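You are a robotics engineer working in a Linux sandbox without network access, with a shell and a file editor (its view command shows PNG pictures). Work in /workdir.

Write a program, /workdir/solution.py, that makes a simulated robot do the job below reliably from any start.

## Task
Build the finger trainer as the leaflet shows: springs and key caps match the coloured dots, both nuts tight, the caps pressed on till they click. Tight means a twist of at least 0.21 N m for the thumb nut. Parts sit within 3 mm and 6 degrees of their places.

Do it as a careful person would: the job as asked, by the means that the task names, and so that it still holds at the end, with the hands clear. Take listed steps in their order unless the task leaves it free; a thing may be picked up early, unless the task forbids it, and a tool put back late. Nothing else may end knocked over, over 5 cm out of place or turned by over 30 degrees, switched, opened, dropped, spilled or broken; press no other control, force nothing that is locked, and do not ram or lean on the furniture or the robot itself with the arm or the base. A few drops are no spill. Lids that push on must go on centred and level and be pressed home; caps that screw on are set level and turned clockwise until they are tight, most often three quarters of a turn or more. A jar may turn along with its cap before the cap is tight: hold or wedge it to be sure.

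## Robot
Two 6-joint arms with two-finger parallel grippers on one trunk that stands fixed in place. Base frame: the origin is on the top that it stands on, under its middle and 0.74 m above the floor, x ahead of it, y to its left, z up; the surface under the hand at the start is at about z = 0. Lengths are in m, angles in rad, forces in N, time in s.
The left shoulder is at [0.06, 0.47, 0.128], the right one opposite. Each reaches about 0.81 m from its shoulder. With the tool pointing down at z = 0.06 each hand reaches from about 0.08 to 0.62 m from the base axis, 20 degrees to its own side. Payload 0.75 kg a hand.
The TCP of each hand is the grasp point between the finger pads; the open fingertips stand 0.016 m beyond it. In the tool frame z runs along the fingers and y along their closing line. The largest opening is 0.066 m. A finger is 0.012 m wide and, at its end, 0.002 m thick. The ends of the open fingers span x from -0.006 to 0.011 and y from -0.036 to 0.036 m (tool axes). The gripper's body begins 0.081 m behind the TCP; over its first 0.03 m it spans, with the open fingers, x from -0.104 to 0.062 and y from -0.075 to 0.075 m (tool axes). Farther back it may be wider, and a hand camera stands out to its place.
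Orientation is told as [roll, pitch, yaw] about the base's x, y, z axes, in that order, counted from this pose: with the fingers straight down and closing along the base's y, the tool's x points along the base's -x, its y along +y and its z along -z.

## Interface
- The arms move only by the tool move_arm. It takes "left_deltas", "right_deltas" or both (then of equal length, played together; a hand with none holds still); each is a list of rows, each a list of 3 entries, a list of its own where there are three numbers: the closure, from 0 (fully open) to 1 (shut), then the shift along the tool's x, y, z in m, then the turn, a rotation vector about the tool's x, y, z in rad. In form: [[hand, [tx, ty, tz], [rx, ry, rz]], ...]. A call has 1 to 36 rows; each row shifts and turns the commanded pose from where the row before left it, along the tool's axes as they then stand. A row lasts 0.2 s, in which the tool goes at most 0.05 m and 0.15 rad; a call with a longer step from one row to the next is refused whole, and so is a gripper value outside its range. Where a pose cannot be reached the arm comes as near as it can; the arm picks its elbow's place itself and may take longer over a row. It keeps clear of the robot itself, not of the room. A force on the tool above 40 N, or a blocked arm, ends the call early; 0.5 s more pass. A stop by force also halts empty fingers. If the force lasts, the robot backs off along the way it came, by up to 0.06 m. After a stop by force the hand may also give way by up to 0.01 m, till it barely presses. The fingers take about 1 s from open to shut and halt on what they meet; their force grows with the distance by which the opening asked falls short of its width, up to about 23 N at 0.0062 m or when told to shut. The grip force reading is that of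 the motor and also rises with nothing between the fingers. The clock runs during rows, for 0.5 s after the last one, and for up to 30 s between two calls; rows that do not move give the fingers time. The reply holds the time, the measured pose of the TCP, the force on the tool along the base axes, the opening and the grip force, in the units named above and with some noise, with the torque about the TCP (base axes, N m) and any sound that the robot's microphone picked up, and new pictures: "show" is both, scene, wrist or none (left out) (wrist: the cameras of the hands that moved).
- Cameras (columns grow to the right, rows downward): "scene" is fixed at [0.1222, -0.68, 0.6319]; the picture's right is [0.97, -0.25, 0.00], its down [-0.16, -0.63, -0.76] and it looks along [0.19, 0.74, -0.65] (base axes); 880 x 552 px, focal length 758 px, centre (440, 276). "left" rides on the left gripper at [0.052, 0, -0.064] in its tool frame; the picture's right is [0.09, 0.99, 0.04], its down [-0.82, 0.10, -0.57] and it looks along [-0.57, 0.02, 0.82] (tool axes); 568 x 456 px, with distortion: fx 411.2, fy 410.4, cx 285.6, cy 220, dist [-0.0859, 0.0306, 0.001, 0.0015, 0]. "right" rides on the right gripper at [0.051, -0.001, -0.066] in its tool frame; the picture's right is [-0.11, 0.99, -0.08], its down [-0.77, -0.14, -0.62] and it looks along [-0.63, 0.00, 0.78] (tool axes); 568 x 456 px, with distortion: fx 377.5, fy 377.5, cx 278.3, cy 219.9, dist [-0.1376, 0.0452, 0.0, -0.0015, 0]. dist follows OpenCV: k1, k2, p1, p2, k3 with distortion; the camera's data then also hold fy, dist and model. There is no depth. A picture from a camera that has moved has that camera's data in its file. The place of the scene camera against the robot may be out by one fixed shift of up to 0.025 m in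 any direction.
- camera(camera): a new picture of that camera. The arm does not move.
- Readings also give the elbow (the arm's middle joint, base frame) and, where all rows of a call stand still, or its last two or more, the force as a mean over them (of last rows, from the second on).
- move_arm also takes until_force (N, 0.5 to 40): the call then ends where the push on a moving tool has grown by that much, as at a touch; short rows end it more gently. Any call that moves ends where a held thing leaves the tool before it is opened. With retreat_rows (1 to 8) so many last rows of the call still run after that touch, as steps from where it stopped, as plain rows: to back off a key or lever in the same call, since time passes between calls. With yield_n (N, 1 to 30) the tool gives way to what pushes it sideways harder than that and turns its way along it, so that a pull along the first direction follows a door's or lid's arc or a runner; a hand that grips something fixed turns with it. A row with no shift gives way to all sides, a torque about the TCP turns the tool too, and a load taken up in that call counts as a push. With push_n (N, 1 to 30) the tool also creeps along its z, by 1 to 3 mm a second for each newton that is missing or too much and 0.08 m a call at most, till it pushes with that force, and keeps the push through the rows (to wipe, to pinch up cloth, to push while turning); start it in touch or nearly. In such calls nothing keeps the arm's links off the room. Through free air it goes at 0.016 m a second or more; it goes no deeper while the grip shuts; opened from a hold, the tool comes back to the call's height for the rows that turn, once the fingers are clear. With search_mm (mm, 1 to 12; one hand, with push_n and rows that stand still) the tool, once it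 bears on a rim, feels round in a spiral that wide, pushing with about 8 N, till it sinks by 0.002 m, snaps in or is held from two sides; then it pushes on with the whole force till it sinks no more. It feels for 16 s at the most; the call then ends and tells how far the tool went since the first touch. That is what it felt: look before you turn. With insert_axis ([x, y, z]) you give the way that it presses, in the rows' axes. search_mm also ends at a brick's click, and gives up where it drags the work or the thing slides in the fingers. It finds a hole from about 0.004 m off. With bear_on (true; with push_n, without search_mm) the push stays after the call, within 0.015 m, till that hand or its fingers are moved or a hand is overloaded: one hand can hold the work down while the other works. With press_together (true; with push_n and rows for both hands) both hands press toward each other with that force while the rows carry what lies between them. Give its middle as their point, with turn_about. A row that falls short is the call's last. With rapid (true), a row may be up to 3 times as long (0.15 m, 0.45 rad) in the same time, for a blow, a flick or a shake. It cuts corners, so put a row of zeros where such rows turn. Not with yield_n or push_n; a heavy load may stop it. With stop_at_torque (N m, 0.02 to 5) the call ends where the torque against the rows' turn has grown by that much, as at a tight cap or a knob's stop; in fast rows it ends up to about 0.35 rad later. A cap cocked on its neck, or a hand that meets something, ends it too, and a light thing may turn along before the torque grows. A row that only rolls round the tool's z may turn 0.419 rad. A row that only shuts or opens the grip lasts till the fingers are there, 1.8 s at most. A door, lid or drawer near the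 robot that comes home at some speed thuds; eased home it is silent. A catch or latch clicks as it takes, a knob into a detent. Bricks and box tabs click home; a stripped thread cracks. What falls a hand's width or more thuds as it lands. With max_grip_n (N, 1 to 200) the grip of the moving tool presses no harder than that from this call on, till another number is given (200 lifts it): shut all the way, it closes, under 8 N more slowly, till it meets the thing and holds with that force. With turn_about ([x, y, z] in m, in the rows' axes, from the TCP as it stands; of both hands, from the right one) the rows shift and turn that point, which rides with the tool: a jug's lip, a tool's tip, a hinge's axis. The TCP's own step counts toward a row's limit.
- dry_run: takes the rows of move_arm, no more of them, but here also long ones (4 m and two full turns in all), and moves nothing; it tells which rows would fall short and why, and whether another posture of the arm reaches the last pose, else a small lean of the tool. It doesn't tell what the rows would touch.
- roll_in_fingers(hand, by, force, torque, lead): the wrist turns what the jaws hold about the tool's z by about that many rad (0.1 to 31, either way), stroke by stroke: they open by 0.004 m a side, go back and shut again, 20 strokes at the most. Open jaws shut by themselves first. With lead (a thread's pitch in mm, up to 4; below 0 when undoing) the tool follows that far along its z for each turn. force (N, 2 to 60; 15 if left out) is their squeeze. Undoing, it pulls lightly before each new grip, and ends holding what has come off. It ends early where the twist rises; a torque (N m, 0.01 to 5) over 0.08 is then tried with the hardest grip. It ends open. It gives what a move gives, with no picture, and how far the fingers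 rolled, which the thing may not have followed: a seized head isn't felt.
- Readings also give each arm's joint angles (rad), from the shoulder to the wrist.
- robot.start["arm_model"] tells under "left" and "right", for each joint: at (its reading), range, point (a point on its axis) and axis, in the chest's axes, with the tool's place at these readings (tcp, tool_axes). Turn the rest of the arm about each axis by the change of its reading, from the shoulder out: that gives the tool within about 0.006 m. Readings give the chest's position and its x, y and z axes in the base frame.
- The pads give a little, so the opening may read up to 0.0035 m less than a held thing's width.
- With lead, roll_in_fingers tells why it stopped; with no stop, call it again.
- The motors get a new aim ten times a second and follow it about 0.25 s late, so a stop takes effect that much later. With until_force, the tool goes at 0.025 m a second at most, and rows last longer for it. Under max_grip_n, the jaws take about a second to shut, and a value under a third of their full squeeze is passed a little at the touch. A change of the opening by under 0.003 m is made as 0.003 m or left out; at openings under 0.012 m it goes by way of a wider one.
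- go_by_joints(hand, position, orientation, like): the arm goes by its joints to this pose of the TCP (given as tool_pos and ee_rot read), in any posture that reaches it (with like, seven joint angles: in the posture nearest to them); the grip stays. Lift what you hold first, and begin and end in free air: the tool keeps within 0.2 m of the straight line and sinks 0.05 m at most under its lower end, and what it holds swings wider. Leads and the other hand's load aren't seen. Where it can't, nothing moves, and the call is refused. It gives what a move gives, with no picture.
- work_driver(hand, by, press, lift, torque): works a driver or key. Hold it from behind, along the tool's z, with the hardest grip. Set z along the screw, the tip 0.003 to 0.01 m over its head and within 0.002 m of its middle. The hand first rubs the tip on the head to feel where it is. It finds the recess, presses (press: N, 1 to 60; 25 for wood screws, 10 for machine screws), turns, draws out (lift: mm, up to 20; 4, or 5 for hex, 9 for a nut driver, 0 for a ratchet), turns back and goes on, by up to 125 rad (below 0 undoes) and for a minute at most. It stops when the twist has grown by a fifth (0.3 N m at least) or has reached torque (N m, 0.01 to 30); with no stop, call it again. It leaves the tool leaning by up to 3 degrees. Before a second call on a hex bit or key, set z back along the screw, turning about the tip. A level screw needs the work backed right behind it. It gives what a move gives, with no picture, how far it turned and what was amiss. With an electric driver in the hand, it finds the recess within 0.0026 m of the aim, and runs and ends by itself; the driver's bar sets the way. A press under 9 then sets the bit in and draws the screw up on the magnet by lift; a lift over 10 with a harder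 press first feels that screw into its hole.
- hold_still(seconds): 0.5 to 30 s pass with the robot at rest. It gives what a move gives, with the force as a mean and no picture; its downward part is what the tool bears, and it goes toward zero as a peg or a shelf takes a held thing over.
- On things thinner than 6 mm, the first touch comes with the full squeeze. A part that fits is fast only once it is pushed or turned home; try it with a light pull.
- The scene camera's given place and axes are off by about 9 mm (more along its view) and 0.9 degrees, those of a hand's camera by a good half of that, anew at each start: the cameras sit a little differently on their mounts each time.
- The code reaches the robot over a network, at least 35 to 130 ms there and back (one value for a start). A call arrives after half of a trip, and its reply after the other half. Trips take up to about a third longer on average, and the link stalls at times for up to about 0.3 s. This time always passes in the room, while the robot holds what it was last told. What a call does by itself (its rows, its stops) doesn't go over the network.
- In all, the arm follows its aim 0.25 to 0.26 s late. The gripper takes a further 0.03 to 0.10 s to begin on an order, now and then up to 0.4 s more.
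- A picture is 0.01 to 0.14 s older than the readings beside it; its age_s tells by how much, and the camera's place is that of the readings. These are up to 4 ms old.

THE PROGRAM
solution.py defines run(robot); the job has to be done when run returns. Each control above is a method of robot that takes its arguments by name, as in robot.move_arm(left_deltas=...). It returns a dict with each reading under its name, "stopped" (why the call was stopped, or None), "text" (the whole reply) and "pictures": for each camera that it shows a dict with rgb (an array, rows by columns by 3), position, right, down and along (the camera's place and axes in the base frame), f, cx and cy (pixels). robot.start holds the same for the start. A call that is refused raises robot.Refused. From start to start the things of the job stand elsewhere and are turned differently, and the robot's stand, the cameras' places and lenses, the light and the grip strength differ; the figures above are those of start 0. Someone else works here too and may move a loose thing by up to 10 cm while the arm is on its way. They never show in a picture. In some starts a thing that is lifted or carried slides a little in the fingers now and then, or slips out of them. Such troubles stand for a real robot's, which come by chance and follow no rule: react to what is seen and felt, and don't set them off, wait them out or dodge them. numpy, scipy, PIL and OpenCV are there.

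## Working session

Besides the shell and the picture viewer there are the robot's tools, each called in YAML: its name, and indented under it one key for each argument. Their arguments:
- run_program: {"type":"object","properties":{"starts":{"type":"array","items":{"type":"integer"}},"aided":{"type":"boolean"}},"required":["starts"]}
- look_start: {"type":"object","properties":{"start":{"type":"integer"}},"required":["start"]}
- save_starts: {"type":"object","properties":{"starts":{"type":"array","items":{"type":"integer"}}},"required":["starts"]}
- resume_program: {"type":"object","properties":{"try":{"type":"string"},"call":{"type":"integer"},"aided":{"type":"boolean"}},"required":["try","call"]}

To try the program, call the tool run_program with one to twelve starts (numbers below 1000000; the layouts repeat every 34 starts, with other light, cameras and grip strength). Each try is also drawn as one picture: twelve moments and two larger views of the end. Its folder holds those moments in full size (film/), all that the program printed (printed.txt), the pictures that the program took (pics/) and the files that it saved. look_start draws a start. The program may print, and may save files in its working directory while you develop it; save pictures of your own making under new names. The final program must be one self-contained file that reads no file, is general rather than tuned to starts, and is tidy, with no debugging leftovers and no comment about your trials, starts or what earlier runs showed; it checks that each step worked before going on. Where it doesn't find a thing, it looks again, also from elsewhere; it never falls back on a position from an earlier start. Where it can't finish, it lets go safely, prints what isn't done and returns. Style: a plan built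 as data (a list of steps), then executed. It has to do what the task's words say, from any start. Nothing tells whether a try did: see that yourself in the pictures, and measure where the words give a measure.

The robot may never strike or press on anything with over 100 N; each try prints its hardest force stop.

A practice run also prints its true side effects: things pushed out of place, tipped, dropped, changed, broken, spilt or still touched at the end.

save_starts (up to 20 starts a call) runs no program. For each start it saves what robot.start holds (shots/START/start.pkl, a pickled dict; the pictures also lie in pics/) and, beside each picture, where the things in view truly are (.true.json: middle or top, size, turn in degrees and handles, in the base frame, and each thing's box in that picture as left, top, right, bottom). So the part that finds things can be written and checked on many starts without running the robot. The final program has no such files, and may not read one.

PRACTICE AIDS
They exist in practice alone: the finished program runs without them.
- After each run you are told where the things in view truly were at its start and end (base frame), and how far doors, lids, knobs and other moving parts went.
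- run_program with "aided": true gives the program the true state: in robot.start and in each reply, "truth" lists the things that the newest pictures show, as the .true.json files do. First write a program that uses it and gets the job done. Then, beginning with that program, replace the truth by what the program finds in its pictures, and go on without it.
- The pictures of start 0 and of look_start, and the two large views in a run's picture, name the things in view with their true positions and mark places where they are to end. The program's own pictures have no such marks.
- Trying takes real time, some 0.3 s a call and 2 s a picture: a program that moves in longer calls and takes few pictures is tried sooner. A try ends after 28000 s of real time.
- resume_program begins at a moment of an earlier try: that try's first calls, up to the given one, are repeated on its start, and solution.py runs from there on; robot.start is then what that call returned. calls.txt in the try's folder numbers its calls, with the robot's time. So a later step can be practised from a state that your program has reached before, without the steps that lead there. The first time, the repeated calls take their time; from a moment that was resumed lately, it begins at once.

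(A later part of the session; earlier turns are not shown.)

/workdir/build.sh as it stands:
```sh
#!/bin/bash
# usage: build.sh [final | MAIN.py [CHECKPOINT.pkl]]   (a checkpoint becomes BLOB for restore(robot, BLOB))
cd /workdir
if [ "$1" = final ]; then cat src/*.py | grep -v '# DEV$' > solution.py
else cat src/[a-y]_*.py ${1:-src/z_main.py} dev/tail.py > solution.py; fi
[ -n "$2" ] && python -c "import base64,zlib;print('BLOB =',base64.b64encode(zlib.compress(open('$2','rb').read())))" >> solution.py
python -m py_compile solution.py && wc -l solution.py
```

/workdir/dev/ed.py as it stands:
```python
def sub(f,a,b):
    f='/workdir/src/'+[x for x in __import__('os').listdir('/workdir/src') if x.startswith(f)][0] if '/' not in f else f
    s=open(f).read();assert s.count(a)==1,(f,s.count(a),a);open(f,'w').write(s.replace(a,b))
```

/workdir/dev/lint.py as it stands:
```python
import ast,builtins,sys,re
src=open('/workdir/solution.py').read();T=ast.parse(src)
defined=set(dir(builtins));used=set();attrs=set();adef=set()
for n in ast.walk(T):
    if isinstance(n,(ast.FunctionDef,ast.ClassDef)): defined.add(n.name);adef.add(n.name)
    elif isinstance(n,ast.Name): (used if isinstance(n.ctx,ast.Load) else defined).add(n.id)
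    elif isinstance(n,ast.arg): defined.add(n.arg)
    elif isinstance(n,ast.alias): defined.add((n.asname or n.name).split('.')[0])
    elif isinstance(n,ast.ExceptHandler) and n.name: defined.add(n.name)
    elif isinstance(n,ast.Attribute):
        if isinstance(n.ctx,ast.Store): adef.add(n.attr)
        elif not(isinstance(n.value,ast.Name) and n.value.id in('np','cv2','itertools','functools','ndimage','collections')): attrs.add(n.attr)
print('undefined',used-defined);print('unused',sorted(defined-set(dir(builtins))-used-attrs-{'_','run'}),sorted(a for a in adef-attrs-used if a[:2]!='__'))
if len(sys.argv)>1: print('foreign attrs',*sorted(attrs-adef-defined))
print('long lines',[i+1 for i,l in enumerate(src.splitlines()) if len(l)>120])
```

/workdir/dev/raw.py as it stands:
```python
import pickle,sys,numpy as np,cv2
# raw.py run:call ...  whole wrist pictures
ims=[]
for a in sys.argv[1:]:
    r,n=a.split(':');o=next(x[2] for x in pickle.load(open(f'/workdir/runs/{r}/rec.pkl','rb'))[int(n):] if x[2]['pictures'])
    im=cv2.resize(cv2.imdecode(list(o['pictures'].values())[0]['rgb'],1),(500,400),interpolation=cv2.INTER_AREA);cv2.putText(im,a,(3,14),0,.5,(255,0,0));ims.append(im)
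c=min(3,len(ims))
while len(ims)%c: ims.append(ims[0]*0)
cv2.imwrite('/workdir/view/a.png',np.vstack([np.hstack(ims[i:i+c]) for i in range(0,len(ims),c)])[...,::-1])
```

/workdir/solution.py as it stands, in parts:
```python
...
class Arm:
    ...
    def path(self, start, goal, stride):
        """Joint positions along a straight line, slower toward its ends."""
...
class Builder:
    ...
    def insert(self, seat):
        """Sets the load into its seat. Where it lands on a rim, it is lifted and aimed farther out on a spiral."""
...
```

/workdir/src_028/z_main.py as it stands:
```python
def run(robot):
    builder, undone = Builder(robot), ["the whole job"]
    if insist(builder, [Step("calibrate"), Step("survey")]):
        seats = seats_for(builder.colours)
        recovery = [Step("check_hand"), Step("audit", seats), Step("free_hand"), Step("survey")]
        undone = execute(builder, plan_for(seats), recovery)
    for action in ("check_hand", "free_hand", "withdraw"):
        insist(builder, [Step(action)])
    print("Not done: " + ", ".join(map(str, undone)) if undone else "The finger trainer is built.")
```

```bash
cd /workdir; dev/lg $(ls runs | tail -1) 0 999 | cut -c1-220
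```

```text
[0 476] STEP mount red spring
[7 501] inspected 13 [-3131.26 -0.01 0 -0.03 -0.2 28.2 ] 90 0.7 0.63 233
[7 501] MOVE spring red right [220.65 60.2 8.7 ] tilt 90 pitch 50 cost 2.5 
[11 516] hover [14.72 0.41 -0.01 -0.03 0.31 0.79] 0.74 0.64 75
[19 524] gripped 0.0162 0.017 33.1 [-0.81 1.5 -0.5 0.18 0.79 -0.27]
[21 533] in hand [-3.6 6.01 -0 -0.49 0.12 -1.01] 0.79 0.73 50 0.0162 
[21 533] base [0.07 -0.02 0.55 -0.06 -0.71 0.04] 0.87 55
[34 545] landed [0.75 0.38 -0.48] 8.8
[38 554] placed [7.03 10.89 -0 -0.24 0.94 0.03] 0.82 0.68 77
[38 554] CHECKPOINT
[38 554] STEP check_hand
[39 555] CHECKPOINT
[39 555] STEP free_hand
[39 555] CHECKPOINT
[39 555] STEP withdraw
[42 560] CHECKPOINT
[42 560] cpu 4.982183674
```

```bash
cd /workdir; python - <<'E'
import sys; sys.path.insert(0,'dev')
from ed import sub
sub('h','''"""Leaves the load and gives the pose that it is seen in; one that is laid down may roll, and is sought later."""''','''"""Leaves the load and gives its pose as seen; one that is laid down may roll, and is sought later."""''')
E
./build.sh final; python dev/lint.py; awk 'length>120{print FILENAME": "FNR}' solution.py; awk 'NR>3 && /^(def|class|@|# ---)/ && !(p1=="" && p2=="") && p1 !~ /^(@|#)/ && p2 !~ /^# ---/ {print NR": "$0} {p2=p1;p1=$0}' solution.py; ./build.sh
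```

```text
1862 solution.py
undefined set()
unused ['__init__', '__str__', 'audit', 'check_hand', 'click', 'free_hand', 'layer', 'survey', 'tighten', 'withdraw'] ['audit', 'check_hand', 'click', 'free_hand', 'run', 'survey', 'tighten', 'withdraw']
long lines []
254: def circle(centre, radius, sign=0, count=24):
1181: # ------------------------------------------------------------------ grasps
1958 solution.py
```

run_program:
  starts: [102,103,104,105,106,107,108,109,110,111,112,113]

```text
start 102: the program ran to its end; ended at 1555 s after 924 calls; force stops 0; side effects: none; picture: runs/038_start102/film.png
truly, at the start (base frame, m): trainer base middle [0.271, -0.05, 0.048], turned -92.0 degrees; black spring middle [0.353, -0.26, 0.025], turned 111.0 degrees; plunger middle [0.467, 0.108, 0.031], turned 160.0 degrees; blue spring middle [0.312, 0.181, 0.025], turned 39.0 degrees; plunger middle [0.456, -0.007, 0.034], turned -92.0 degrees; green spring middle [0.275, 0.237, 0.009], turned -8.0 degrees; plunger middle [0.455, -0.057, 0.034], turned 47.0 degrees; red spring middle [0.273, 0.101, 0.025], turned 144.0 degrees; plunger middle [0.487, -0.126, 0.031], turned 69.0 degrees; yellow spring middle [0.355, 0.206, 0.025], turned 135.0 degrees; plunger middle [0.487, -0.185, 0.031], turned 53.0 degrees; guide plate middle [0.382, -0.055, 0.025], turned 81.0 degrees; spacer middle [0.365, 0.17, 0.027], turned 88.0 degrees; spacer middle [0.359, 0.131, 0.027], turned 85.0 degrees; black key cap middle [0.212, -0.286, 0.017], turned -162.0 degrees; blue key cap middle [0.308, -0.335, 0.011], turned 154.0 degrees
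truly, at the end (base frame, m): trainer base middle [0.269, -0.051, 0.048], turned -93.0 degrees; plunger middle [0.284, -0.115, 0.07], turned 129.0 degrees; plunger middle [0.283, 0.012, 0.07], turned -75.0 degrees; plunger middle [0.295, -0.02, 0.07], turned 105.0 degrees; plunger middle [0.3, -0.052, 0.07], turned 117.0 degrees; plunger middle [0.294, -0.083, 0.07], turned 80.0 degrees; guide plate middle [0.29, -0.053, 0.065], turned -93.0 degrees; black key cap middle [0.283, 0.012, 0.09], turned -5.0 degrees; blue key cap middle [0.295, -0.02, 0.09], turned -142.0 degrees; green key cap middle [0.3, -0.052, 0.09], turned 111.0 degrees; red key cap middle [0.294, -0.083, 0.09], turned 179.0 degrees; yellow key cap middle [0.284, -0.115, 0.09], turned 44.0 degrees; thumb nut middle [0.296, 0.055, 0.075], turned -178.0 degrees; thumb nut middle [0.285, -0.159, 0.075], turned -120.0 degrees; muscle stimulator middle [0.306, -0.417, 0.057], turned -2.0 degrees; green plug middle [0.204, -0.502, 0.017], turned 88.0 degrees
The finger trainer is built.

start 103: the program ran to its end; ended at 1681 s after 1050 calls; force stops 0; side effects: none; picture: runs/038_start103/film.png
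truly, at the start (base frame, m): trainer base middle [0.269, -0.091, 0.037], turned -83.0 degrees; black spring middle [0.326, -0.296, 0.014], turned 78.0 degrees; plunger middle [0.442, 0.028, 0.023], turned -86.0 degrees; blue spring middle [0.218, 0.093, 0.014], turned 124.0 degrees; plunger middle [0.445, -0.02, 0.023], turned -14.0 degrees; green spring middle [0.277, 0.078, 0.014], turned 66.0 degrees; plunger middle [0.448, -0.068, 0.023], turned 25.0 degrees; red spring middle [0.335, 0.212, -0.001], turned 5.0 degrees; plunger middle [0.451, -0.115, 0.023], turned 10.0 degrees; yellow spring middle [0.31, 0.116, 0.014], turned 4.0 degrees; plunger middle [0.481, -0.148, 0.02], turned -88.0 degrees; guide plate middle [0.387, -0.074, 0.014], turned 102.0 degrees; spacer middle [0.309, 0.175, 0.017], turned 140.0 degrees; spacer middle [0.29, 0.15, 0.017], turned 68.0 degrees; black key cap middle [0.471, -0.34, -0.003], turned 95.0 degrees; blue key cap middle [0.376, -0.346, -0.003], turned 48.0 degrees
truly, at the end (base frame, m): trainer base middle [0.266, -0.092, 0.037], turned -85.0 degrees; black spring middle [0.271, -0.03, 0.031], turned -127.0 degrees; plunger middle [0.289, -0.15, 0.058], turned -43.0 degrees; plunger middle [0.271, -0.029, 0.058], turned 0.0 degrees; plunger middle [0.296, -0.089, 0.058], turned 15.0 degrees; yellow spring middle [0.289, -0.151, 0.031], turned 173.0 degrees; plunger middle [0.296, -0.119, 0.058], turned -51.0 degrees; guide plate middle [0.287, -0.09, 0.053], turned -85.0 degrees; spacer middle [0.296, -0.192, 0.034], turned 123.0 degrees; spacer middle [0.277, 0.013, 0.034], turned -97.0 degrees; black key cap middle [0.271, -0.029, 0.077], turned -81.0 degrees; blue key cap middle [0.288, -0.059, 0.077], turned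 -97.0 degrees; green key cap middle [0.296, -0.089, 0.077], turned 45.0 degrees; red key cap middle [0.296, -0.119, 0.077], turned -32.0 degrees; yellow key cap middle [0.289, -0.15, 0.077], turned -18.0 degrees; thumb nut middle [0.277, 0.012, 0.063], turned 64.0 degrees
mount yellow nut: stopped in row 5 (right hand): the held thing left the tool; the commanded pose is now the measured one
check_hand: the nut slipped out of the fingers
The finger trainer is built.

start 104: the program ran to its end; ended at 1335 s after 916 calls; force stops 0; side effects: none; picture: runs/038_start104/film.png
truly, at the start (base frame, m): trainer base middle [0.274, -0.023, 0.046], turned -99.0 degrees; black spring middle [0.346, 0.124, 0.022], turned 95.0 degrees; plunger middle [0.464, 0.138, 0.028], turned -75.0 degrees; blue spring middle [0.388, 0.122, 0.022], turned 38.0 degrees; plunger middle [0.514, 0.005, 0.028], turned 100.0 degrees; green spring middle [0.423, 0.195, 0.022], turned 177.0 degrees; plunger middle [0.511, -0.079, 0.028], turned -28.0 degrees; red spring middle [0.322, 0.197, 0.022], turned -4.0 degrees; plunger middle [0.477, -0.096, 0.031], turned -167.0 degrees; yellow spring middle [0.284, 0.143, 0.022], turned 82.0 degrees; plunger middle [0.473, -0.148, 0.031], turned 59.0 degrees; guide plate middle [0.411, -0.041, 0.022], turned 70.0 degrees; spacer middle [0.315, 0.228, 0.024], turned 147.0 degrees; spacer middle [0.339, -0.265, 0.024], turned 119.0 degrees; black key cap middle [0.265, -0.212, 0.013], turned -130.0 degrees; blue key cap middle [0.439, 0.108, 0.013], turned -41.0 degrees
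truly, at the end (base frame, m): trainer base middle [0.271, -0.026, 0.046], turned -100.0 degrees; black spring middle [0.293, 0.037, 0.04], turned -15.0 degrees; plunger middle [0.293, 0.036, 0.069], turned -175.0 degrees; plunger middle [0.278, -0.093, 0.069], turned 72.0 degrees; plunger middle [0.294, -0.062, 0.069], turned 3.0 degrees; plunger middle [0.304, 0.002, 0.069], turned -115.0 degrees; plunger middle [0.304, -0.031, 0.069], turned 111.0 degrees; guide plate middle [0.293, -0.03, 0.064], turned -100.0 degrees; spacer middle [0.275, -0.139, 0.043], turned 149.0 degrees; black key cap middle [0.293, 0.036, 0.09], turned -110.0 degrees; blue key cap middle [0.304, 0.002, 0.09], turned -91.0 degrees; green key cap middle [0.304, -0.031, 0.09], turned -125.0 degrees; red key cap middle [0.294, -0.062, 0.09], turned 73.0 degrees; yellow key cap middle [0.278, -0.093, 0.09], turned 157.0 degrees; thumb nut middle [0.312, 0.08, 0.075], turned -23.0 degrees; thumb nut middle [0.275, -0.139, 0.075], turned -96.0 degrees
The finger trainer is built.

start 105: the program ran to its end; ended at 1460 s after 945 calls; force stops 0; side effects: none; picture: runs/038_start105/film.png
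truly, at the start (base frame, m): trainer base middle [0.278, 0.004, 0.051], turned -93.0 degrees; black spring middle [0.298, 0.168, 0.026], turned -64.0 degrees; plunger middle [0.498, 0.217, 0.033], turned -30.0 degrees; blue spring middle [0.336, -0.232, 0.026], turned -140.0 degrees; plunger middle [0.528, 0.062, 0.024], turned -92.0 degrees; green spring middle [0.295, 0.272, 0.026], turned -99.0 degrees; plunger middle [0.509, -0.007, 0.033], turned -26.0 degrees; red spring middle [0.268, 0.22, 0.026], turned -51.0 degrees; plunger middle [0.471, -0.06, 0.036], turned 165.0 degrees; yellow spring middle [0.413, 0.259, 0.026], turned -22.0 degrees; plunger middle [0.468, -0.112, 0.036], turned -93.0 degrees; guide plate middle [0.405, -0.004, 0.026], turned 83.0 degrees; spacer middle [0.32, 0.244, 0.029], turned -75.0 degrees; spacer middle [0.389, 0.167, 0.029], turned -30.0 degrees; black key cap middle [0.382, -0.233, 0.018], turned 13.0 degrees; blue key cap middle [0.259, -0.157, 0.018], turned -56.0 degrees
truly, at the end (base frame, m): trainer base middle [0.277, 0.004, 0.051], turned -93.0 degrees; plunger middle [0.305, -0.031, 0.074], turned -71.0 degrees; green spring middle [0.31, 0.003, 0.045], turned 88.0 degrees; plunger middle [0.304, 0.037, 0.074], turned 10.0 degrees; plunger middle [0.291, 0.072, 0.074], turned 173.0 degrees; plunger middle [0.31, 0.003, 0.074], turned -35.0 degrees; guide plate middle [0.3, 0.003, 0.069], turned -93.0 degrees; black key cap middle [0.291, 0.072, 0.096], turned 140.0 degrees; blue key cap middle [0.304, 0.037, 0.096], turned -19.0 degrees; green key cap middle [0.31, 0.003, 0.096], turned -78.0 degrees; red key cap middle [0.305, -0.031, 0.096], turned 41.0 degrees; yellow key cap middle [0.292, -0.063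, 0.096], turned 116.0 degrees; thumb nut middle [0.294, -0.111, 0.08], turned 90.0 degrees; thumb nut middle [0.305, 0.117, 0.08], turned 130.0 degrees; muscle stimulator middle [0.311, -0.364, 0.058], turned -3.0 degrees; green plug middle [0.226, -0.427, 0.017], turned -103.0 degrees
The finger trainer is built.

start 106: the program ran to its end; ended at 1578 s after 1023 calls; force stops 0; side effects: none; picture: runs/038_start106/film.png
truly, at the start (base frame, m): trainer base middle [0.278, 0.011, 0.048], turned -89.0 degrees; black spring middle [0.372, -0.234, 0.025], turned 46.0 degrees; blue spring middle [0.289, 0.261, 0.025], turned -125.0 degrees; plunger middle [0.466, 0.065, 0.034], turned 136.0 degrees; green spring middle [0.352, 0.279, 0.025], turned 92.0 degrees; plunger middle [0.502, -0.006, 0.031], turned 74.0 degrees; red spring middle [0.357, 0.212, 0.025], turned -84.0 degrees; plunger middle [0.502, -0.044, 0.031], turned -135.0 degrees; yellow spring middle [0.249, 0.253, 0.025], turned -14.0 degrees; plunger middle [0.532, -0.104, 0.015], turned -134.0 degrees; guide plate middle [0.401, 0.012, 0.025], turned 104.0 degrees; spacer middle [0.332, 0.161, 0.027], turned -50.0 degrees; spacer middle [0.265, 0.153, 0.027], turned 145.0 degrees; black key cap middle [0.442, -0.222, 0.016], turned 71.0 degrees; blue key cap middle [0.252, -0.212, 0.016], turned -71.0 degrees; green key cap middle [0.49, -0.203, 0.016], turned -145.0 degrees
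truly, at the end (base frame, m): trainer base middle [0.275, 0.011, 0.048], turned -89.0 degrees; plunger middle [0.285, 0.077, 0.071], turned 96.0 degrees; green spring middle [0.308, 0.012, 0.043], turned -77.0 degrees; plunger middle [0.301, 0.044, 0.071], turned -175.0 degrees; red spring middle [0.305, -0.021, 0.043], turned -146.0 degrees; plunger middle [0.307, 0.012, 0.071], turned -96.0 degrees; plunger middle [0.305, -0.02, 0.071], turned -160.0 degrees; guide plate middle [0.297, 0.012, 0.066], turned -89.0 degrees; black key cap middle [0.285, 0.077, 0.092], turned -149.0 degrees; blue key cap middle [0.301, 0.044, 0.092], turned 79.0 degrees; green key cap middle [0.307, 0.012, 0.092], turned -95.0 degrees; red key cap middle [0.305, -0.02, 0.092], turned -59.0 degrees; yellow key cap middle [0.294, -0.054, 0.092], turned -93.0 degrees; thumb nut middle [0.296, 0.121, 0.077], turned -35.0 degrees; thumb nut middle [0.3, -0.099, 0.077], turned -58.0 degrees; muscle stimulator middle [0.331, -0.352, 0.056], turned 0.0 degrees
calibrate: the left camera's views of the base do not agree
mount red spring: the spring is not where it was
The finger trainer is built.

start 107: the program ran to its end; ended at 1430 s after 923 calls; force stops 0; side effects: none; picture: runs/038_start107/film.png
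truly, at the start (base frame, m): trainer base middle [0.281, -0.079, 0.045], turned 94.0 degrees; black spring middle [0.343, -0.334, 0.021], turned -101.0 degrees; plunger middle [0.445, 0.091, 0.028], turned -62.0 degrees; blue spring middle [0.36, 0.153, 0.021], turned -42.0 degrees; plunger middle [0.445, -0.046, 0.031], turned 149.0 degrees; green spring middle [0.355, 0.048, 0.021], turned 158.0 degrees; plunger middle [0.482, -0.167, 0.028], turned 127.0 degrees; red spring middle [0.309, 0.092, 0.021], turned 96.0 degrees; plunger middle [0.445, -0.145, 0.031], turned 156.0 degrees; yellow spring middle [0.257, 0.191, 0.006], turned 4.0 degrees; plunger middle [0.459, -0.25, 0.028], turned 1.0 degrees; guide plate middle [0.376, -0.093, 0.021], turned -87.0 degrees; spacer middle [0.362, 0.095, 0.024], turned 55.0 degrees; spacer middle [0.277, 0.148, 0.024], turned 9.0 degrees; black key cap middle [0.353, -0.241, 0.014], turned -56.0 degrees; blue key cap middle [0.297, -0.281, 0.014], turned -166.0 degrees
truly, at the end (base frame, m): trainer base middle [0.278, -0.078, 0.045], turned 93.0 degrees; plunger middle [0.25, -0.048, 0.066], turned -118.0 degrees; plunger middle [0.248, -0.079, 0.066], turned -180.0 degrees; plunger middle [0.257, -0.016, 0.066], turned 34.0 degrees; guide plate middle [0.257, -0.079, 0.062], turned 93.0 degrees; black key cap middle [0.272, -0.141, 0.087], turned 7.0 degrees; blue key cap middle [0.256, -0.111, 0.087], turned -123.0 degrees; green key cap middle [0.248, -0.079, 0.087], turned 50.0 degrees; red key cap middle [0.25, -0.048, 0.087], turned -55.0 degrees; yellow key cap middle [0.257, -0.016, 0.087], turned -141.0 degrees; thumb nut middle [0.263, -0.186, 0.072], turned 6.0 degrees; thumb nut middle [0.251,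 0.027, 0.072], turned -52.0 degrees; muscle stimulator middle [0.308, -0.46, 0.052], turned -1.0 degrees; green plug middle [0.225, -0.56, 0.013], turned -99.0 degrees; yellow plug middle [0.209, -0.578, 0.013], turned 87.0 degrees; black plug middle [0.208, -0.608, 0.013], turned -94.0 degrees
The finger trainer is built.

start 108: the program ran to its end; ended at 1537 s after 1072 calls; force stops 0; side effects: none; picture: runs/038_start108/film.png
truly, at the start (base frame, m): trainer base middle [0.298, 0.066, 0.04], turned -85.0 degrees; black spring middle [0.284, 0.301, 0.017], turned -121.0 degrees; plunger middle [0.464, 0.281, 0.023], turned -78.0 degrees; blue spring middle [0.348, 0.276, 0.017], turned -43.0 degrees; plunger middle [0.473, 0.13, 0.026], turned 106.0 degrees; green spring middle [0.36, -0.135, 0.017], turned -98.0 degrees; plunger middle [0.477, 0.082, 0.026], turned -85.0 degrees; red spring middle [0.357, 0.312, 0.017], turned 5.0 degrees; plunger middle [0.542, 0.078, 0.008], turned 85.0 degrees; yellow spring middle [0.362, 0.243, 0.017], turned 50.0 degrees; plunger middle [0.486, -0.014, 0.026], turned -85.0 degrees; guide plate middle [0.406, 0.078, 0.017], turned -83.0 degrees; spacer middle [0.308, 0.256, 0.019], turned 31.0 degrees; spacer middle [0.24, 0.319, 0.019], turned -59.0 degrees; black key cap middle [0.422, -0.151, 0.009], turned -129.0 degrees; blue key cap middle [0.496, -0.162, 0.009], turned 29.0 degrees
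truly, at the end (base frame, m): trainer base middle [0.292, 0.064, 0.04], turned -87.0 degrees; plunger middle [0.313, 0.003, 0.061], turned -145.0 degrees; plunger middle [0.3, 0.127, 0.061], turned 89.0 degrees; green spring middle [0.323, 0.066, 0.034], turned 136.0 degrees; plunger middle [0.316, 0.097, 0.061], turned -111.0 degrees; red spring middle [0.32, 0.034, 0.034], turned 178.0 degrees; plunger middle [0.32, 0.034, 0.061], turned 116.0 degrees; plunger middle [0.323, 0.066, 0.061], turned -52.0 degrees; guide plate middle [0.314, 0.065, 0.056], turned -87.0 degrees; black key cap middle [0.3, 0.127, 0.081], turned 3.0 degrees; blue key cap middle [0.316, 0.097, 0.081], turned -179.0 degrees; green key cap middle [0.323, 0.066, 0.081], turned -78.0 degrees; red key cap middle [0.32, 0.034, 0.081], turned -54.0 degrees; yellow key cap middle [0.313, 0.003, 0.081], turned 165.0 degrees; thumb nut middle [0.308, 0.17, 0.067], turned 133.0 degrees; thumb nut middle [0.318, -0.039, 0.067], turned -124.0 degrees
tighten yellow nut: stopped in row 1 (right hand): the held thing left the tool; the commanded pose is now the measured one
The finger trainer is built.

start 109: the program ran to its end; ended at 1593 s after 1001 calls; force stops 0; side effects: none; picture: runs/038_start109/film.png
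truly, at the start (base frame, m): trainer base middle [0.277, -0.132, 0.044], turned -85.0 degrees; black spring middle [0.318, 0.129, 0.019], turned -129.0 degrees; plunger middle [0.471, 0.059, 0.026], turned -120.0 degrees; blue spring middle [0.395, 0.176, 0.019], turned -120.0 degrees; plunger middle [0.466, -0.046, 0.029], turned -155.0 degrees; green spring middle [0.372, -0.277, 0.019], turned -24.0 degrees; plunger middle [0.491, -0.244, 0.026], turned 50.0 degrees; red spring middle [0.352, 0.034, 0.019], turned 2.0 degrees; plunger middle [0.494, -0.113, 0.026], turned -29.0 degrees; yellow spring middle [0.321, 0.096, 0.019], turned 32.0 degrees; plunger middle [0.515, -0.188, 0.015], turned -125.0 degrees; guide plate middle [0.397, -0.1, 0.019], turned -93.0 degrees; spacer middle [0.367, 0.142, 0.022], turned 31.0 degrees; spacer middle [0.245, 0.116, 0.022], turned -66.0 degrees; black key cap middle [0.361, -0.359, 0.011], turned 46.0 degrees; blue key cap middle [0.329, -0.314, 0.011], turned 169.0 degrees
truly, at the end (base frame, m): trainer base middle [0.275, -0.133, 0.044], turned -85.0 degrees; black spring middle [0.281, -0.064, 0.038], turned 83.0 degrees; plunger middle [0.309, -0.163, 0.067], turned -105.0 degrees; blue spring middle [0.3, -0.096, 0.038], turned 114.0 degrees; plunger middle [0.282, -0.063, 0.067], turned -131.0 degrees; green spring middle [0.309, -0.129, 0.038], turned 82.0 degrees; plunger middle [0.31, -0.129, 0.067], turned 105.0 degrees; red spring middle [0.308, -0.163, 0.038], turned 17.0 degrees; plunger middle [0.3, -0.095, 0.067], turned 76.0 degrees; plunger middle [0.3, -0.197, 0.067], turned -155.0 degrees; guide plate middle [0.299, -0.13, 0.062], turned -85.0 degrees; spacer middle [0.309, -0.244, 0.041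], turned 113.0 degrees; spacer middle [0.289, -0.017, 0.041], turned -162.0 degrees; black key cap middle [0.282, -0.063, 0.089], turned -149.0 degrees; blue key cap middle [0.3, -0.095, 0.089], turned -175.0 degrees; green key cap middle [0.31, -0.129, 0.089], turned 133.0 degrees
mount black spring: the spring did not come between the fingers
mount black cap: the cap is not to be seen
The finger trainer is built.

start 110: the program ran to its end; ended at 1528 s after 942 calls; force stops 0; side effects: none; picture: runs/038_start110/film.png
truly, at the start (base frame, m): trainer base middle [0.292, -0.075, 0.039], turned -96.0 degrees; black spring middle [0.356, 0.184, 0.016], turned -116.0 degrees; plunger middle [0.421, 0.199, 0.022], turned 118.0 degrees; blue spring middle [0.226, 0.192, 0.016], turned -86.0 degrees; plunger middle [0.458, 0.012, 0.025], turned 14.0 degrees; green spring middle [0.361, 0.12, 0.016], turned -158.0 degrees; plunger middle [0.463, -0.036, 0.025], turned -19.0 degrees; red spring middle [0.293, 0.148, 0.016], turned 176.0 degrees; plunger middle [0.531, -0.083, 0.005], turned 125.0 degrees; yellow spring middle [0.323, 0.18, 0.016], turned -55.0 degrees; plunger middle [0.506, -0.156, 0.022], turned -103.0 degrees; guide plate middle [0.394, -0.041, 0.016], turned -88.0 degrees; spacer middle [0.286, 0.226, 0.009], turned -71.0 degrees; spacer middle [0.346, -0.328, 0.009], turned 77.0 degrees; black key cap middle [0.519, -0.305, -0.001], turned 149.0 degrees; blue key cap middle [0.358, -0.191, 0.008], turned 44.0 degrees
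truly, at the end (base frame, m): trainer base middle [0.289, -0.075, 0.039], turned -97.0 degrees; black spring middle [0.307, -0.015, 0.034], turned 137.0 degrees; plunger middle [0.313, -0.109, 0.06], turned 61.0 degrees; plunger middle [0.318, -0.047, 0.06], turned 34.0 degrees; plunger middle [0.3, -0.139, 0.06], turned 137.0 degrees; plunger middle [0.32, -0.079, 0.06], turned -61.0 degrees; guide plate middle [0.31, -0.078, 0.056], turned -97.0 degrees; spacer middle [0.298, -0.181, 0.036], turned -139.0 degrees; black key cap middle [0.306, -0.015, 0.08], turned -38.0 degrees; blue key cap middle [0.318, -0.047, 0.08], turned -22.0 degrees; green key cap middle [0.32, -0.079, 0.08], turned -50.0 degrees; red key cap middle [0.313, -0.109, 0.08], turned -139.0 degrees; yellow key cap middle [0.3, -0.139, 0.08], turned -100.0 degrees; thumb nut middle [0.322, 0.026, 0.066], turned 58.0 degrees; thumb nut middle [0.298, -0.181, 0.066], turned 166.0 degrees; muscle stimulator middle [0.365, -0.412, 0.049], turned 6.0 degrees
The finger trainer is built.

start 111: the program ran to its end; ended at 1432 s after 928 calls; force stops 0; side effects: none; picture: runs/038_start111/film.png
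truly, at the start (base frame, m): trainer base middle [0.269, -0.049, 0.04], turned -91.0 degrees; black spring middle [0.3, 0.164, 0.016], turned 122.0 degrees; plunger middle [0.493, 0.154, 0.023], turned 146.0 degrees; blue spring middle [0.36, 0.188, 0.016], turned -115.0 degrees; plunger middle [0.506, -0.013, 0.011], turned -49.0 degrees; green spring middle [0.366, 0.108, 0.016], turned -49.0 degrees; plunger middle [0.455, -0.053, 0.026], turned 139.0 degrees; red spring middle [0.266, 0.217, 0.016], turned -179.0 degrees; plunger middle [0.487, -0.129, 0.023], turned -159.0 degrees; yellow spring middle [0.348, 0.229, 0.006], turned -153.0 degrees; plunger middle [0.471, -0.195, 0.023], turned 35.0 degrees; guide plate middle [0.381, -0.055, 0.016], turned 99.0 degrees; spacer middle [0.314, 0.191, 0.019], turned 103.0 degrees; spacer middle [0.313, -0.225, 0.019], turned 139.0 degrees; black key cap middle [0.239, -0.305, 0.008], turned -27.0 degrees; blue key cap middle [0.242, -0.236, 0.008], turned -54.0 degrees
truly, at the end (base frame, m): trainer base middle [0.267, -0.049, 0.04], turned -92.0 degrees; plunger middle [0.294, -0.083, 0.062], turned 22.0 degrees; plunger middle [0.284, -0.114, 0.062], turned -143.0 degrees; plunger middle [0.295, -0.018, 0.062], turned -101.0 degrees; plunger middle [0.3, -0.051, 0.062], turned 73.0 degrees; guide plate middle [0.29, -0.05, 0.057], turned -92.0 degrees; spacer middle [0.285, -0.158, 0.037], turned -161.0 degrees; black key cap middle [0.281, 0.015, 0.082], turned 160.0 degrees; blue key cap middle [0.295, -0.018, 0.082], turned 4.0 degrees; green key cap middle [0.3, -0.051, 0.082], turned 118.0 degrees; red key cap middle [0.294, -0.083, 0.082], turned 53.0 degrees; yellow key cap middle [0.284, -0.114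, 0.082], turned 12.0 degrees; thumb nut middle [0.285, -0.158, 0.068], turned -117.0 degrees; thumb nut middle [0.293, 0.058, 0.068], turned -38.0 degrees; muscle stimulator middle [0.311, -0.415, 0.047], turned -1.0 degrees; green plug middle [0.228, -0.531, 0.008], turned -53.0 degrees
The finger trainer is built.

start 112: the program ran to its end; ended at 1526 s after 996 calls; force stops 0; side effects: none; picture: runs/038_start112/film.png
truly, at the start (base frame, m): trainer base middle [0.285, -0.051, 0.042], turned -84.0 degrees; black spring middle [0.334, 0.174, 0.017], turned -145.0 degrees; plunger middle [0.445, 0.218, 0.024], turned -131.0 degrees; blue spring middle [0.236, 0.144, 0.017], turned 90.0 degrees; plunger middle [0.502, 0.014, 0.024], turned -48.0 degrees; green spring middle [0.326, -0.294, 0.017], turned 148.0 degrees; plunger middle [0.521, -0.135, 0.024], turned 72.0 degrees; red spring middle [0.279, 0.211, 0.017], turned 140.0 degrees; plunger middle [0.515, -0.025, 0.024], turned 154.0 degrees; yellow spring middle [0.318, 0.203, 0.017], turned -10.0 degrees; plunger middle [0.499, -0.181, 0.024], turned -32.0 degrees; guide plate middle [0.407, -0.033, 0.017], turned -86.0 degrees; spacer middle [0.271, 0.125, 0.02], turned 153.0 degrees; spacer middle [0.369, 0.159, 0.02], turned -46.0 degrees; black key cap middle [0.388, -0.22, 0.009], turned 36.0 degrees; blue key cap middle [0.341, -0.202, 0.009], turned -54.0 degrees
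truly, at the end (base frame, m): trainer base middle [0.282, -0.052, 0.042], turned -84.0 degrees; plunger middle [0.288, 0.017, 0.065], turned -93.0 degrees; guide plate middle [0.306, -0.048, 0.06], turned -84.0 degrees; black key cap middle [0.288, 0.017, 0.087], turned 131.0 degrees; blue key cap middle [0.306, -0.014, 0.087], turned -39.0 degrees; green key cap middle [0.315, -0.047, 0.087], turned 48.0 degrees; red key cap middle [0.315, -0.081, 0.087], turned 126.0 degrees; yellow key cap middle [0.308, -0.117, 0.087], turned -39.0 degrees; thumb nut middle [0.294, 0.063, 0.071], turned 45.0 degrees; thumb nut middle [0.317, -0.162, 0.071], turned 41.0 degrees; muscle stimulator middle [0.378, -0.408, 0.046], turned 6.0 degrees; green plug middle [0.312, -0.483, 0.007], turned -95.0 degrees; yellow plug middle [0.294, -0.537, 0.008], turned 96.0 degrees; black plug middle [0.328, -0.575, 0.007], turned 110.0 degrees; red plug middle [0.299, -0.599, 0.008], turned 101.0 degrees; blue plug middle [0.305, -0.63, 0.008], turned -90.0 degrees
mount red spring: the spring did not come between the fingers
mount yellow spring: the spring cannot get to its place as it is held
The finger trainer is built.

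start 113: the program ran to its end; ended at 1568 s after 967 calls; force stops 0; side effects: none; picture: runs/038_start113/film.png
truly, at the start (base frame, m): trainer base middle [0.27, -0.024, 0.038], turned -80.0 degrees; black spring middle [0.243, 0.247, 0.0], turned 6.0 degrees; plunger middle [0.477, 0.23, 0.012], turned -26.0 degrees; blue spring middle [0.392, -0.253, 0.015], turned -104.0 degrees; green spring middle [0.348, 0.131, 0.015], turned 121.0 degrees; plunger middle [0.44, -0.015, 0.024], turned -110.0 degrees; red spring middle [0.327, 0.215, 0.015], turned 125.0 degrees; plunger middle [0.445, -0.062, 0.024], turned -171.0 degrees; yellow spring middle [0.223, 0.245, 0.0], turned 6.0 degrees; plunger middle [0.449, -0.11, 0.024], turned 82.0 degrees; guide plate middle [0.376, -0.02, 0.015], turned -85.0 degrees; spacer middle [0.352, 0.171, 0.018], turned -147.0 degrees; spacer middle [0.271, 0.123, 0.018], turned 154.0 degrees; black key cap middle [0.437, -0.182, 0.008], turned 107.0 degrees; blue key cap middle [0.326, -0.199, 0.008], turned -156.0 degrees; green key cap middle [0.401, 0.19, 0.008], turned 80.0 degrees
truly, at the end (base frame, m): trainer base middle [0.267, -0.024, 0.038], turned -81.0 degrees; plunger middle [0.294, -0.082, 0.059], turned -86.0 degrees; plunger middle [0.287, 0.011, 0.059], turned -61.0 degrees; guide plate middle [0.288, -0.02, 0.054], turned -81.0 degrees; spacer middle [0.304, -0.122, 0.035], turned -88.0 degrees; black key cap middle [0.269, 0.039, 0.079], turned 166.0 degrees; blue key cap middle [0.287, 0.011, 0.079], turned -117.0 degrees; green key cap middle [0.297, -0.019, 0.079], turned 59.0 degrees; red key cap middle [0.298, -0.05, 0.079], turned -166.0 degrees; yellow key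 cap middle [0.294, -0.082, 0.079], turned -3.0 degrees; thumb nut middle [0.271, 0.081, 0.064], turned -47.0 degrees; thumb nut middle [0.304, -0.122, 0.064], turned 74.0 degrees; muscle stimulator middle [0.345, -0.391, 0.049], turned 6.0 degrees; green plug middle [0.248, -0.486, 0.008], turned 110.0 degrees; yellow plug middle [0.259, -0.52, 0.008], turned 95.0 degrees; black plug middle [0.258, -0.55, 0.008], turned -93.0 degrees
The finger trainer is built.
```

```bash
cd /workdir; for r in 106 108 109 112; do echo == $r; dev/lg 038_start$r 0 9999 | grep -v 'CHECKPOINT\| found \| seat \| pin ' | grep -B5 'TROUBLE' | cut -c1-190; done; grep -h WRENCHED runs/038_*/log.txt | awk '{printf "%s/%s ", $4, $6}'; echo; grep -c 'BACKED\|felt' runs/038_*/log.txt | tr '\n' ' '; grep 'SURVEY' runs/038_*/log.txt | grep -v '{}'
```

```text
== 106
[0 0] STEP calibrate
[15 39] disagreement 0.28486734641887895 5
[16 44] TROUBLE calibrate the left camera's views of the base do not agree
--
[159 334] landed [-0.67 -0.28 -0.05] 8.0
[163 340] placed [3.1 3.57 -0.01 0.18 -0.26 -0.52] 0.66 0.39 81
[163 340] STEP mount red spring
[163 340] MOVE spring red left [362.69 208.87 22.89] tilt 0 pitch 0 cost 0.2 
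[164 344] hover [-0.01 0.05 0 0.65 0.1 -0 ] 0.04 0.0 72
[164 344] TROUBLE mount red spring the spring is not where it was
== 108
[818 1161] wrench -1.962 0.005 0.08 8.0 [328.5 -39.2 79.1] 0.0234
[819 1162] wrench -1.902 0.004 0.02 6.0 [328.9 -39.6 78.9] 0.0231
[820 1163] wrench -1.826 -0.017 -0.14 0.9 [331.1 -41.6 78.6] 0.0208
[821 1164] wrench -1.772 -0.013 0.08 -0.4 [333.8 -44.8 78.6] 0.0086
[822 1164] STOPPED stopped in row 1 (right hand): the held thing left the tool; the commanded pose is now the measured one
[822 1164] TROUBLE tighten yellow nut stopped in row 1 (right hand): the held thing left the tool; the commanded pose is now the measured one
== 109
[51 133] SURVEY 1 missing {('cap', 'black'): 1}
[51 133] STEP mount black spring
[51 133] MOVE spring black left [320.27 129.82 19.53] tilt 0 pitch -10 cost 0.4 
[52 168] hover [0.12 -0.92 0 1.73 1.53 -0.02] 0.77 0.57 83
[59 175] gripped 0.0 0.0188 25.6 [1.13 0.59 -6.07 0.46 0.29 0.1 ]
[60 176] TROUBLE mount black spring the spring did not come between the fingers
--
[800 1298] wrench -2.771 0.038 0.39 1.7 [308.2 -243.7 86.5] 0.0266
[800 1298] WRENCHED 0.41 tips 4.6 3
[803 1302] STEP audit
[806 1312] base again [-0.02 -0 -3.22 0.05 1.38 -0.02] 0.5130742636127594
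[806 1312] STEP mount black cap
[806 1312] TROUBLE mount black cap the cap is not to be seen
== 112
[146 273] placed [3.44 -3.78 0 -0.02 0.07 -0.48] 0.65 0.47 84
[146 273] STEP mount red spring
[146 273] MOVE spring red left [283.82 212.02 17.77] tilt 0 pitch -20 cost 1.1 
[148 282] hover [0.08 -0.33 0 -3.43 2.44 -0 ] 0.74 0.6 85
[156 289] gripped 0.0 0.0187 25.8 [0.73 4.96 -2.3 0.1 0.63 0.23]
[157 290] TROUBLE mount red spring the spring did not come between the fingers
--
[225 415] MOVE spring yellow left [322.9 203.9 17.82] tilt 0 pitch -20 cost 1.2 
[226 422] hover [-0.19 -0.49 -0 0 0.07 -0.02] 0.77 0.71 86
[234 430] gripped 0.0178 0.0187 32.6 [-1.27 4.84 -5.44 0.09 1.04 0.85]
[236 439] slid? [-4.4 -197.35 -0.51 0.89 0.21 0.33] 0.25 0.65
[236 439] in hand [0 0 -0 0 0 0] 0.68 0.62 57 0.0178 SLID
[236 439] TROUBLE mount yellow spring the spring cannot get to its place as it is held
0.37/4.5 0.37/4.3 0.35/5.1 0.39/4.9 0.4/5.5 0.39/4.2 0.38/4.9 0.36/4.0 0.37/4.1 0.36/4.5 0.37/5.0 0.38/4.1 0.37/4.3 0.35/4.4 0.41/4.5 0.41/4.6 0.36/4.0 0.41/4.5 0.4/3.8 0.4/4.0 0.36/3.9 0.38/4.6 0.35/4.0 0.36/4.5 
runs/038_start102/log.txt:2 runs/038_start103/log.txt:2 runs/038_start104/log.txt:2 runs/038_start105/log.txt:3 runs/038_start106/log.txt:2 runs/038_start107/log.txt:1 runs/038_start108/log.txt:0 runs/038_start109/log.txt:2 runs/038_start110/log.txt:1 runs/038_start111/log.txt:1 runs/038_start112/log.txt:1 runs/038_start113/log.txt:1 runs/038_start109/log.txt:[51 133] SURVEY 1 missing {('cap', 'black'): 1}
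runs/038_start109/log.txt:[94 246] SURVEY 2 missing {('cap', 'black'): 1}
```

```bash
cd /workdir; dev/lg 038_start108 770 822 | cut -c1-130 | tail -32; dev/lg 038_start108 822 900 | grep 'nut \|stroke\|WRENCHED\|base again' | cut -c1-130; for r in runs/038_*; do grep -h -B1 'felt' $r/log.txt | grep -v STOPPED | grep -o 'felt.*' | sed 's/  */ /g' | tr '\n' ';' ; echo; done; grep -c BACKED runs/038_*/log.txt | grep -v ':0'; python dev/raw.py 038_start109:52 038_start112:148 038_start112:236;  grep -h 'hover' runs/038_*/log.txt runs/028_*/log.txt runs/024_*/log.txt | sed 's/.*hover \[//; s/\]//' | awk '{d=sqrt($4*$4+$5*$5); if (d>2) n++; t++} END {print n, t}'
```

```text
[794 1143] wrench -2.809 0.019 0.29 3.6 [323.9 -36.5 80.5] 0.0247
[795 1144] wrench -2.781 0.022 0.28 1.0 [323.9 -36.5 80.4] 0.0247
[796 1145] wrench -2.756 0.027 0.28 2.0 [323.8 -36.6 80.4] 0.0247
[797 1145] wrench -2.724 0.025 0.37 1.8 [323.7 -36.6 80.4] 0.025
[798 1146] wrench -2.69 0.023 0.34 0.2 [323.6 -36.6 80.4] 0.0252
[799 1147] wrench -2.665 0.028 0.32 5.0 [323.7 -36.5 80.3] 0.0252
[800 1148] wrench -2.631 0.024 0.33 2.7 [323.8 -36.5 80.2] 0.0255
[801 1148] wrench -2.606 0.029 0.32 -0.1 [323.9 -36.4 80.2] 0.0255
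[802 1149] wrench -2.575 0.026 0.36 6.3 [324.2 -36.3 80.1] 0.0255
[803 1150] wrench -2.545 0.026 0.28 0.2 [324.3 -36.3 80.1] 0.0257
[804 1151] wrench -2.509 0.022 0.28 3.5 [324.4 -36.1 80.1] 0.0257
[805 1152] wrench -2.486 0.027 0.34 1.6 [324.5 -36.1 80.1] 0.026
[806 1152] wrench -2.447 0.019 0.26 -0.1 [324.7 -36.1 80.1] 0.026
[807 1153] wrench -2.425 0.026 0.32 4.9 [324.7 -36.2 80.1] 0.026
[808 1154] wrench -2.371 -0.0 0.0 3.4 [325.3 -36.5 80.1] 0.0255
[809 1154] wrench -2.315 0.006 0.02 -0.1 [325.8 -36.9 80.1] 0.0252
[810 1155] wrench -2.256 0.003 0.02 2.8 [326.7 -37.4 80 ] 0.0247
[811 1156] wrench -2.205 0.011 0.1 2.5 [327.1 -37.7 80 ] 0.0242
[812 1157] wrench -2.145 0.011 0.13 4.9 [327.6 -37.9 79.5] 0.0239
[813 1158] wrench -2.118 0.014 0.22 1.0 [327.4 -38.1 79.5] 0.0239
[814 1158] wrench -2.089 0.014 0.23 5.1 [327.6 -38.2 79.4] 0.0239
[815 1159] wrench -2.057 0.012 0.2 7.9 [327.9 -38.4 79.2] 0.0239
[816 1160] wrench -2.028 0.013 0.25 4.5 [327.7 -38.5 79.1] 0.0239
[817 1160] wrench -1.994 0.008 0.18 9.1 [327.9 -38.7 79 ] 0.0239
[818 1161] wrench -1.962 0.005 0.08 8.0 [328.5 -39.2 79.1] 0.0234
[819 1162] wrench -1.902 0.004 0.02 6.0 [328.9 -39.6 78.9] 0.0231
[820 1163] wrench -1.826 -0.017 -0.14 0.9 [331.1 -41.6 78.6] 0.0208
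[821 1164] wrench -1.772 -0.013 0.08 -0.4 [333.8 -44.8 78.6] 0.0086
[822 1164] STOPPED stopped in row 1 (right hand): the held thing left the tool; the commanded pose is now the measured one
[822 1164] TROUBLE tighten yellow nut stopped in row 1 (right hand): the held thing left the tool; the commanded pose is now the m
[822 1164] CHECKPOINT
[822 1164] STEP check_hand
[822 1164] TROUBLE tighten yellow nut stopped in row 1 (right hand): the held thing left the tool; the commanded pose is now the m
[831 1183] base again [-0.01 0.01 -48.89 0.33 -1.34 0.01] 0.5132324339697267
[831 1183] seat nut yellow True [0.69 3.18 0 -0.29 -0.21 1.5 ] 0.74 0.67 216
[831 1183] seat nut yellow True [-0.79 11.69 -0 -0.65 -0.13 1.26] 0.79 0.72 264
[857 1244] base again [-0.02 0.01 -1.72 -0.3 -0.26 -0.06] 0.49959737458406067
[860 1264] nut [-0.48 -0.72 -0.1 ] rise -0.59 hand [-1.7 1.31 54.14] 0.83
[874 1276] stroke -2.74 -0.17 -3.3
[878 1282] nut [-0.2 0.06 0.02] rise -0.59 hand [2.3 -0.54 55.16] 0.84
[894 1295] WRENCHED 0.35 tips 4.4 6
felt [ 0.89 -0.89 0.23] 4.5;felt [-0.08 -0.48 0.13] 0.6;
felt [ 0.32 0.09 -0.01] 3.9;felt [-0.1 1.49 -0.05] -1.1;
felt [ 0.49 0.54 -0.46] -0.5;felt [-1.14 -1.28 0.28] -0.9;
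felt [ 0.35 -0.21 0.15] 0.6;felt [0.8 0.06 6.53] -2.7;felt [ 0.23 -1.36 0.4 ] 5.9;
felt [-0.18 0.93 -0.35] 2.0;felt [-1.31 0.96 -0.28] 1.5;
felt [ 0.26 1.12 -0.49] 0.9;

felt [ 0.44 -0.27 43.24] 1.4;felt [ 0.28 -0.77 0.27] 2.6;
felt [-0.2 -0.31 -0.52] 5.8;
felt [-0.17 0.55 0.34] 2.6;
felt [-0.08 -0.73 -0.15] -1.1;
felt [-0.67 0.81 0.27] 1.8;
58 748
```

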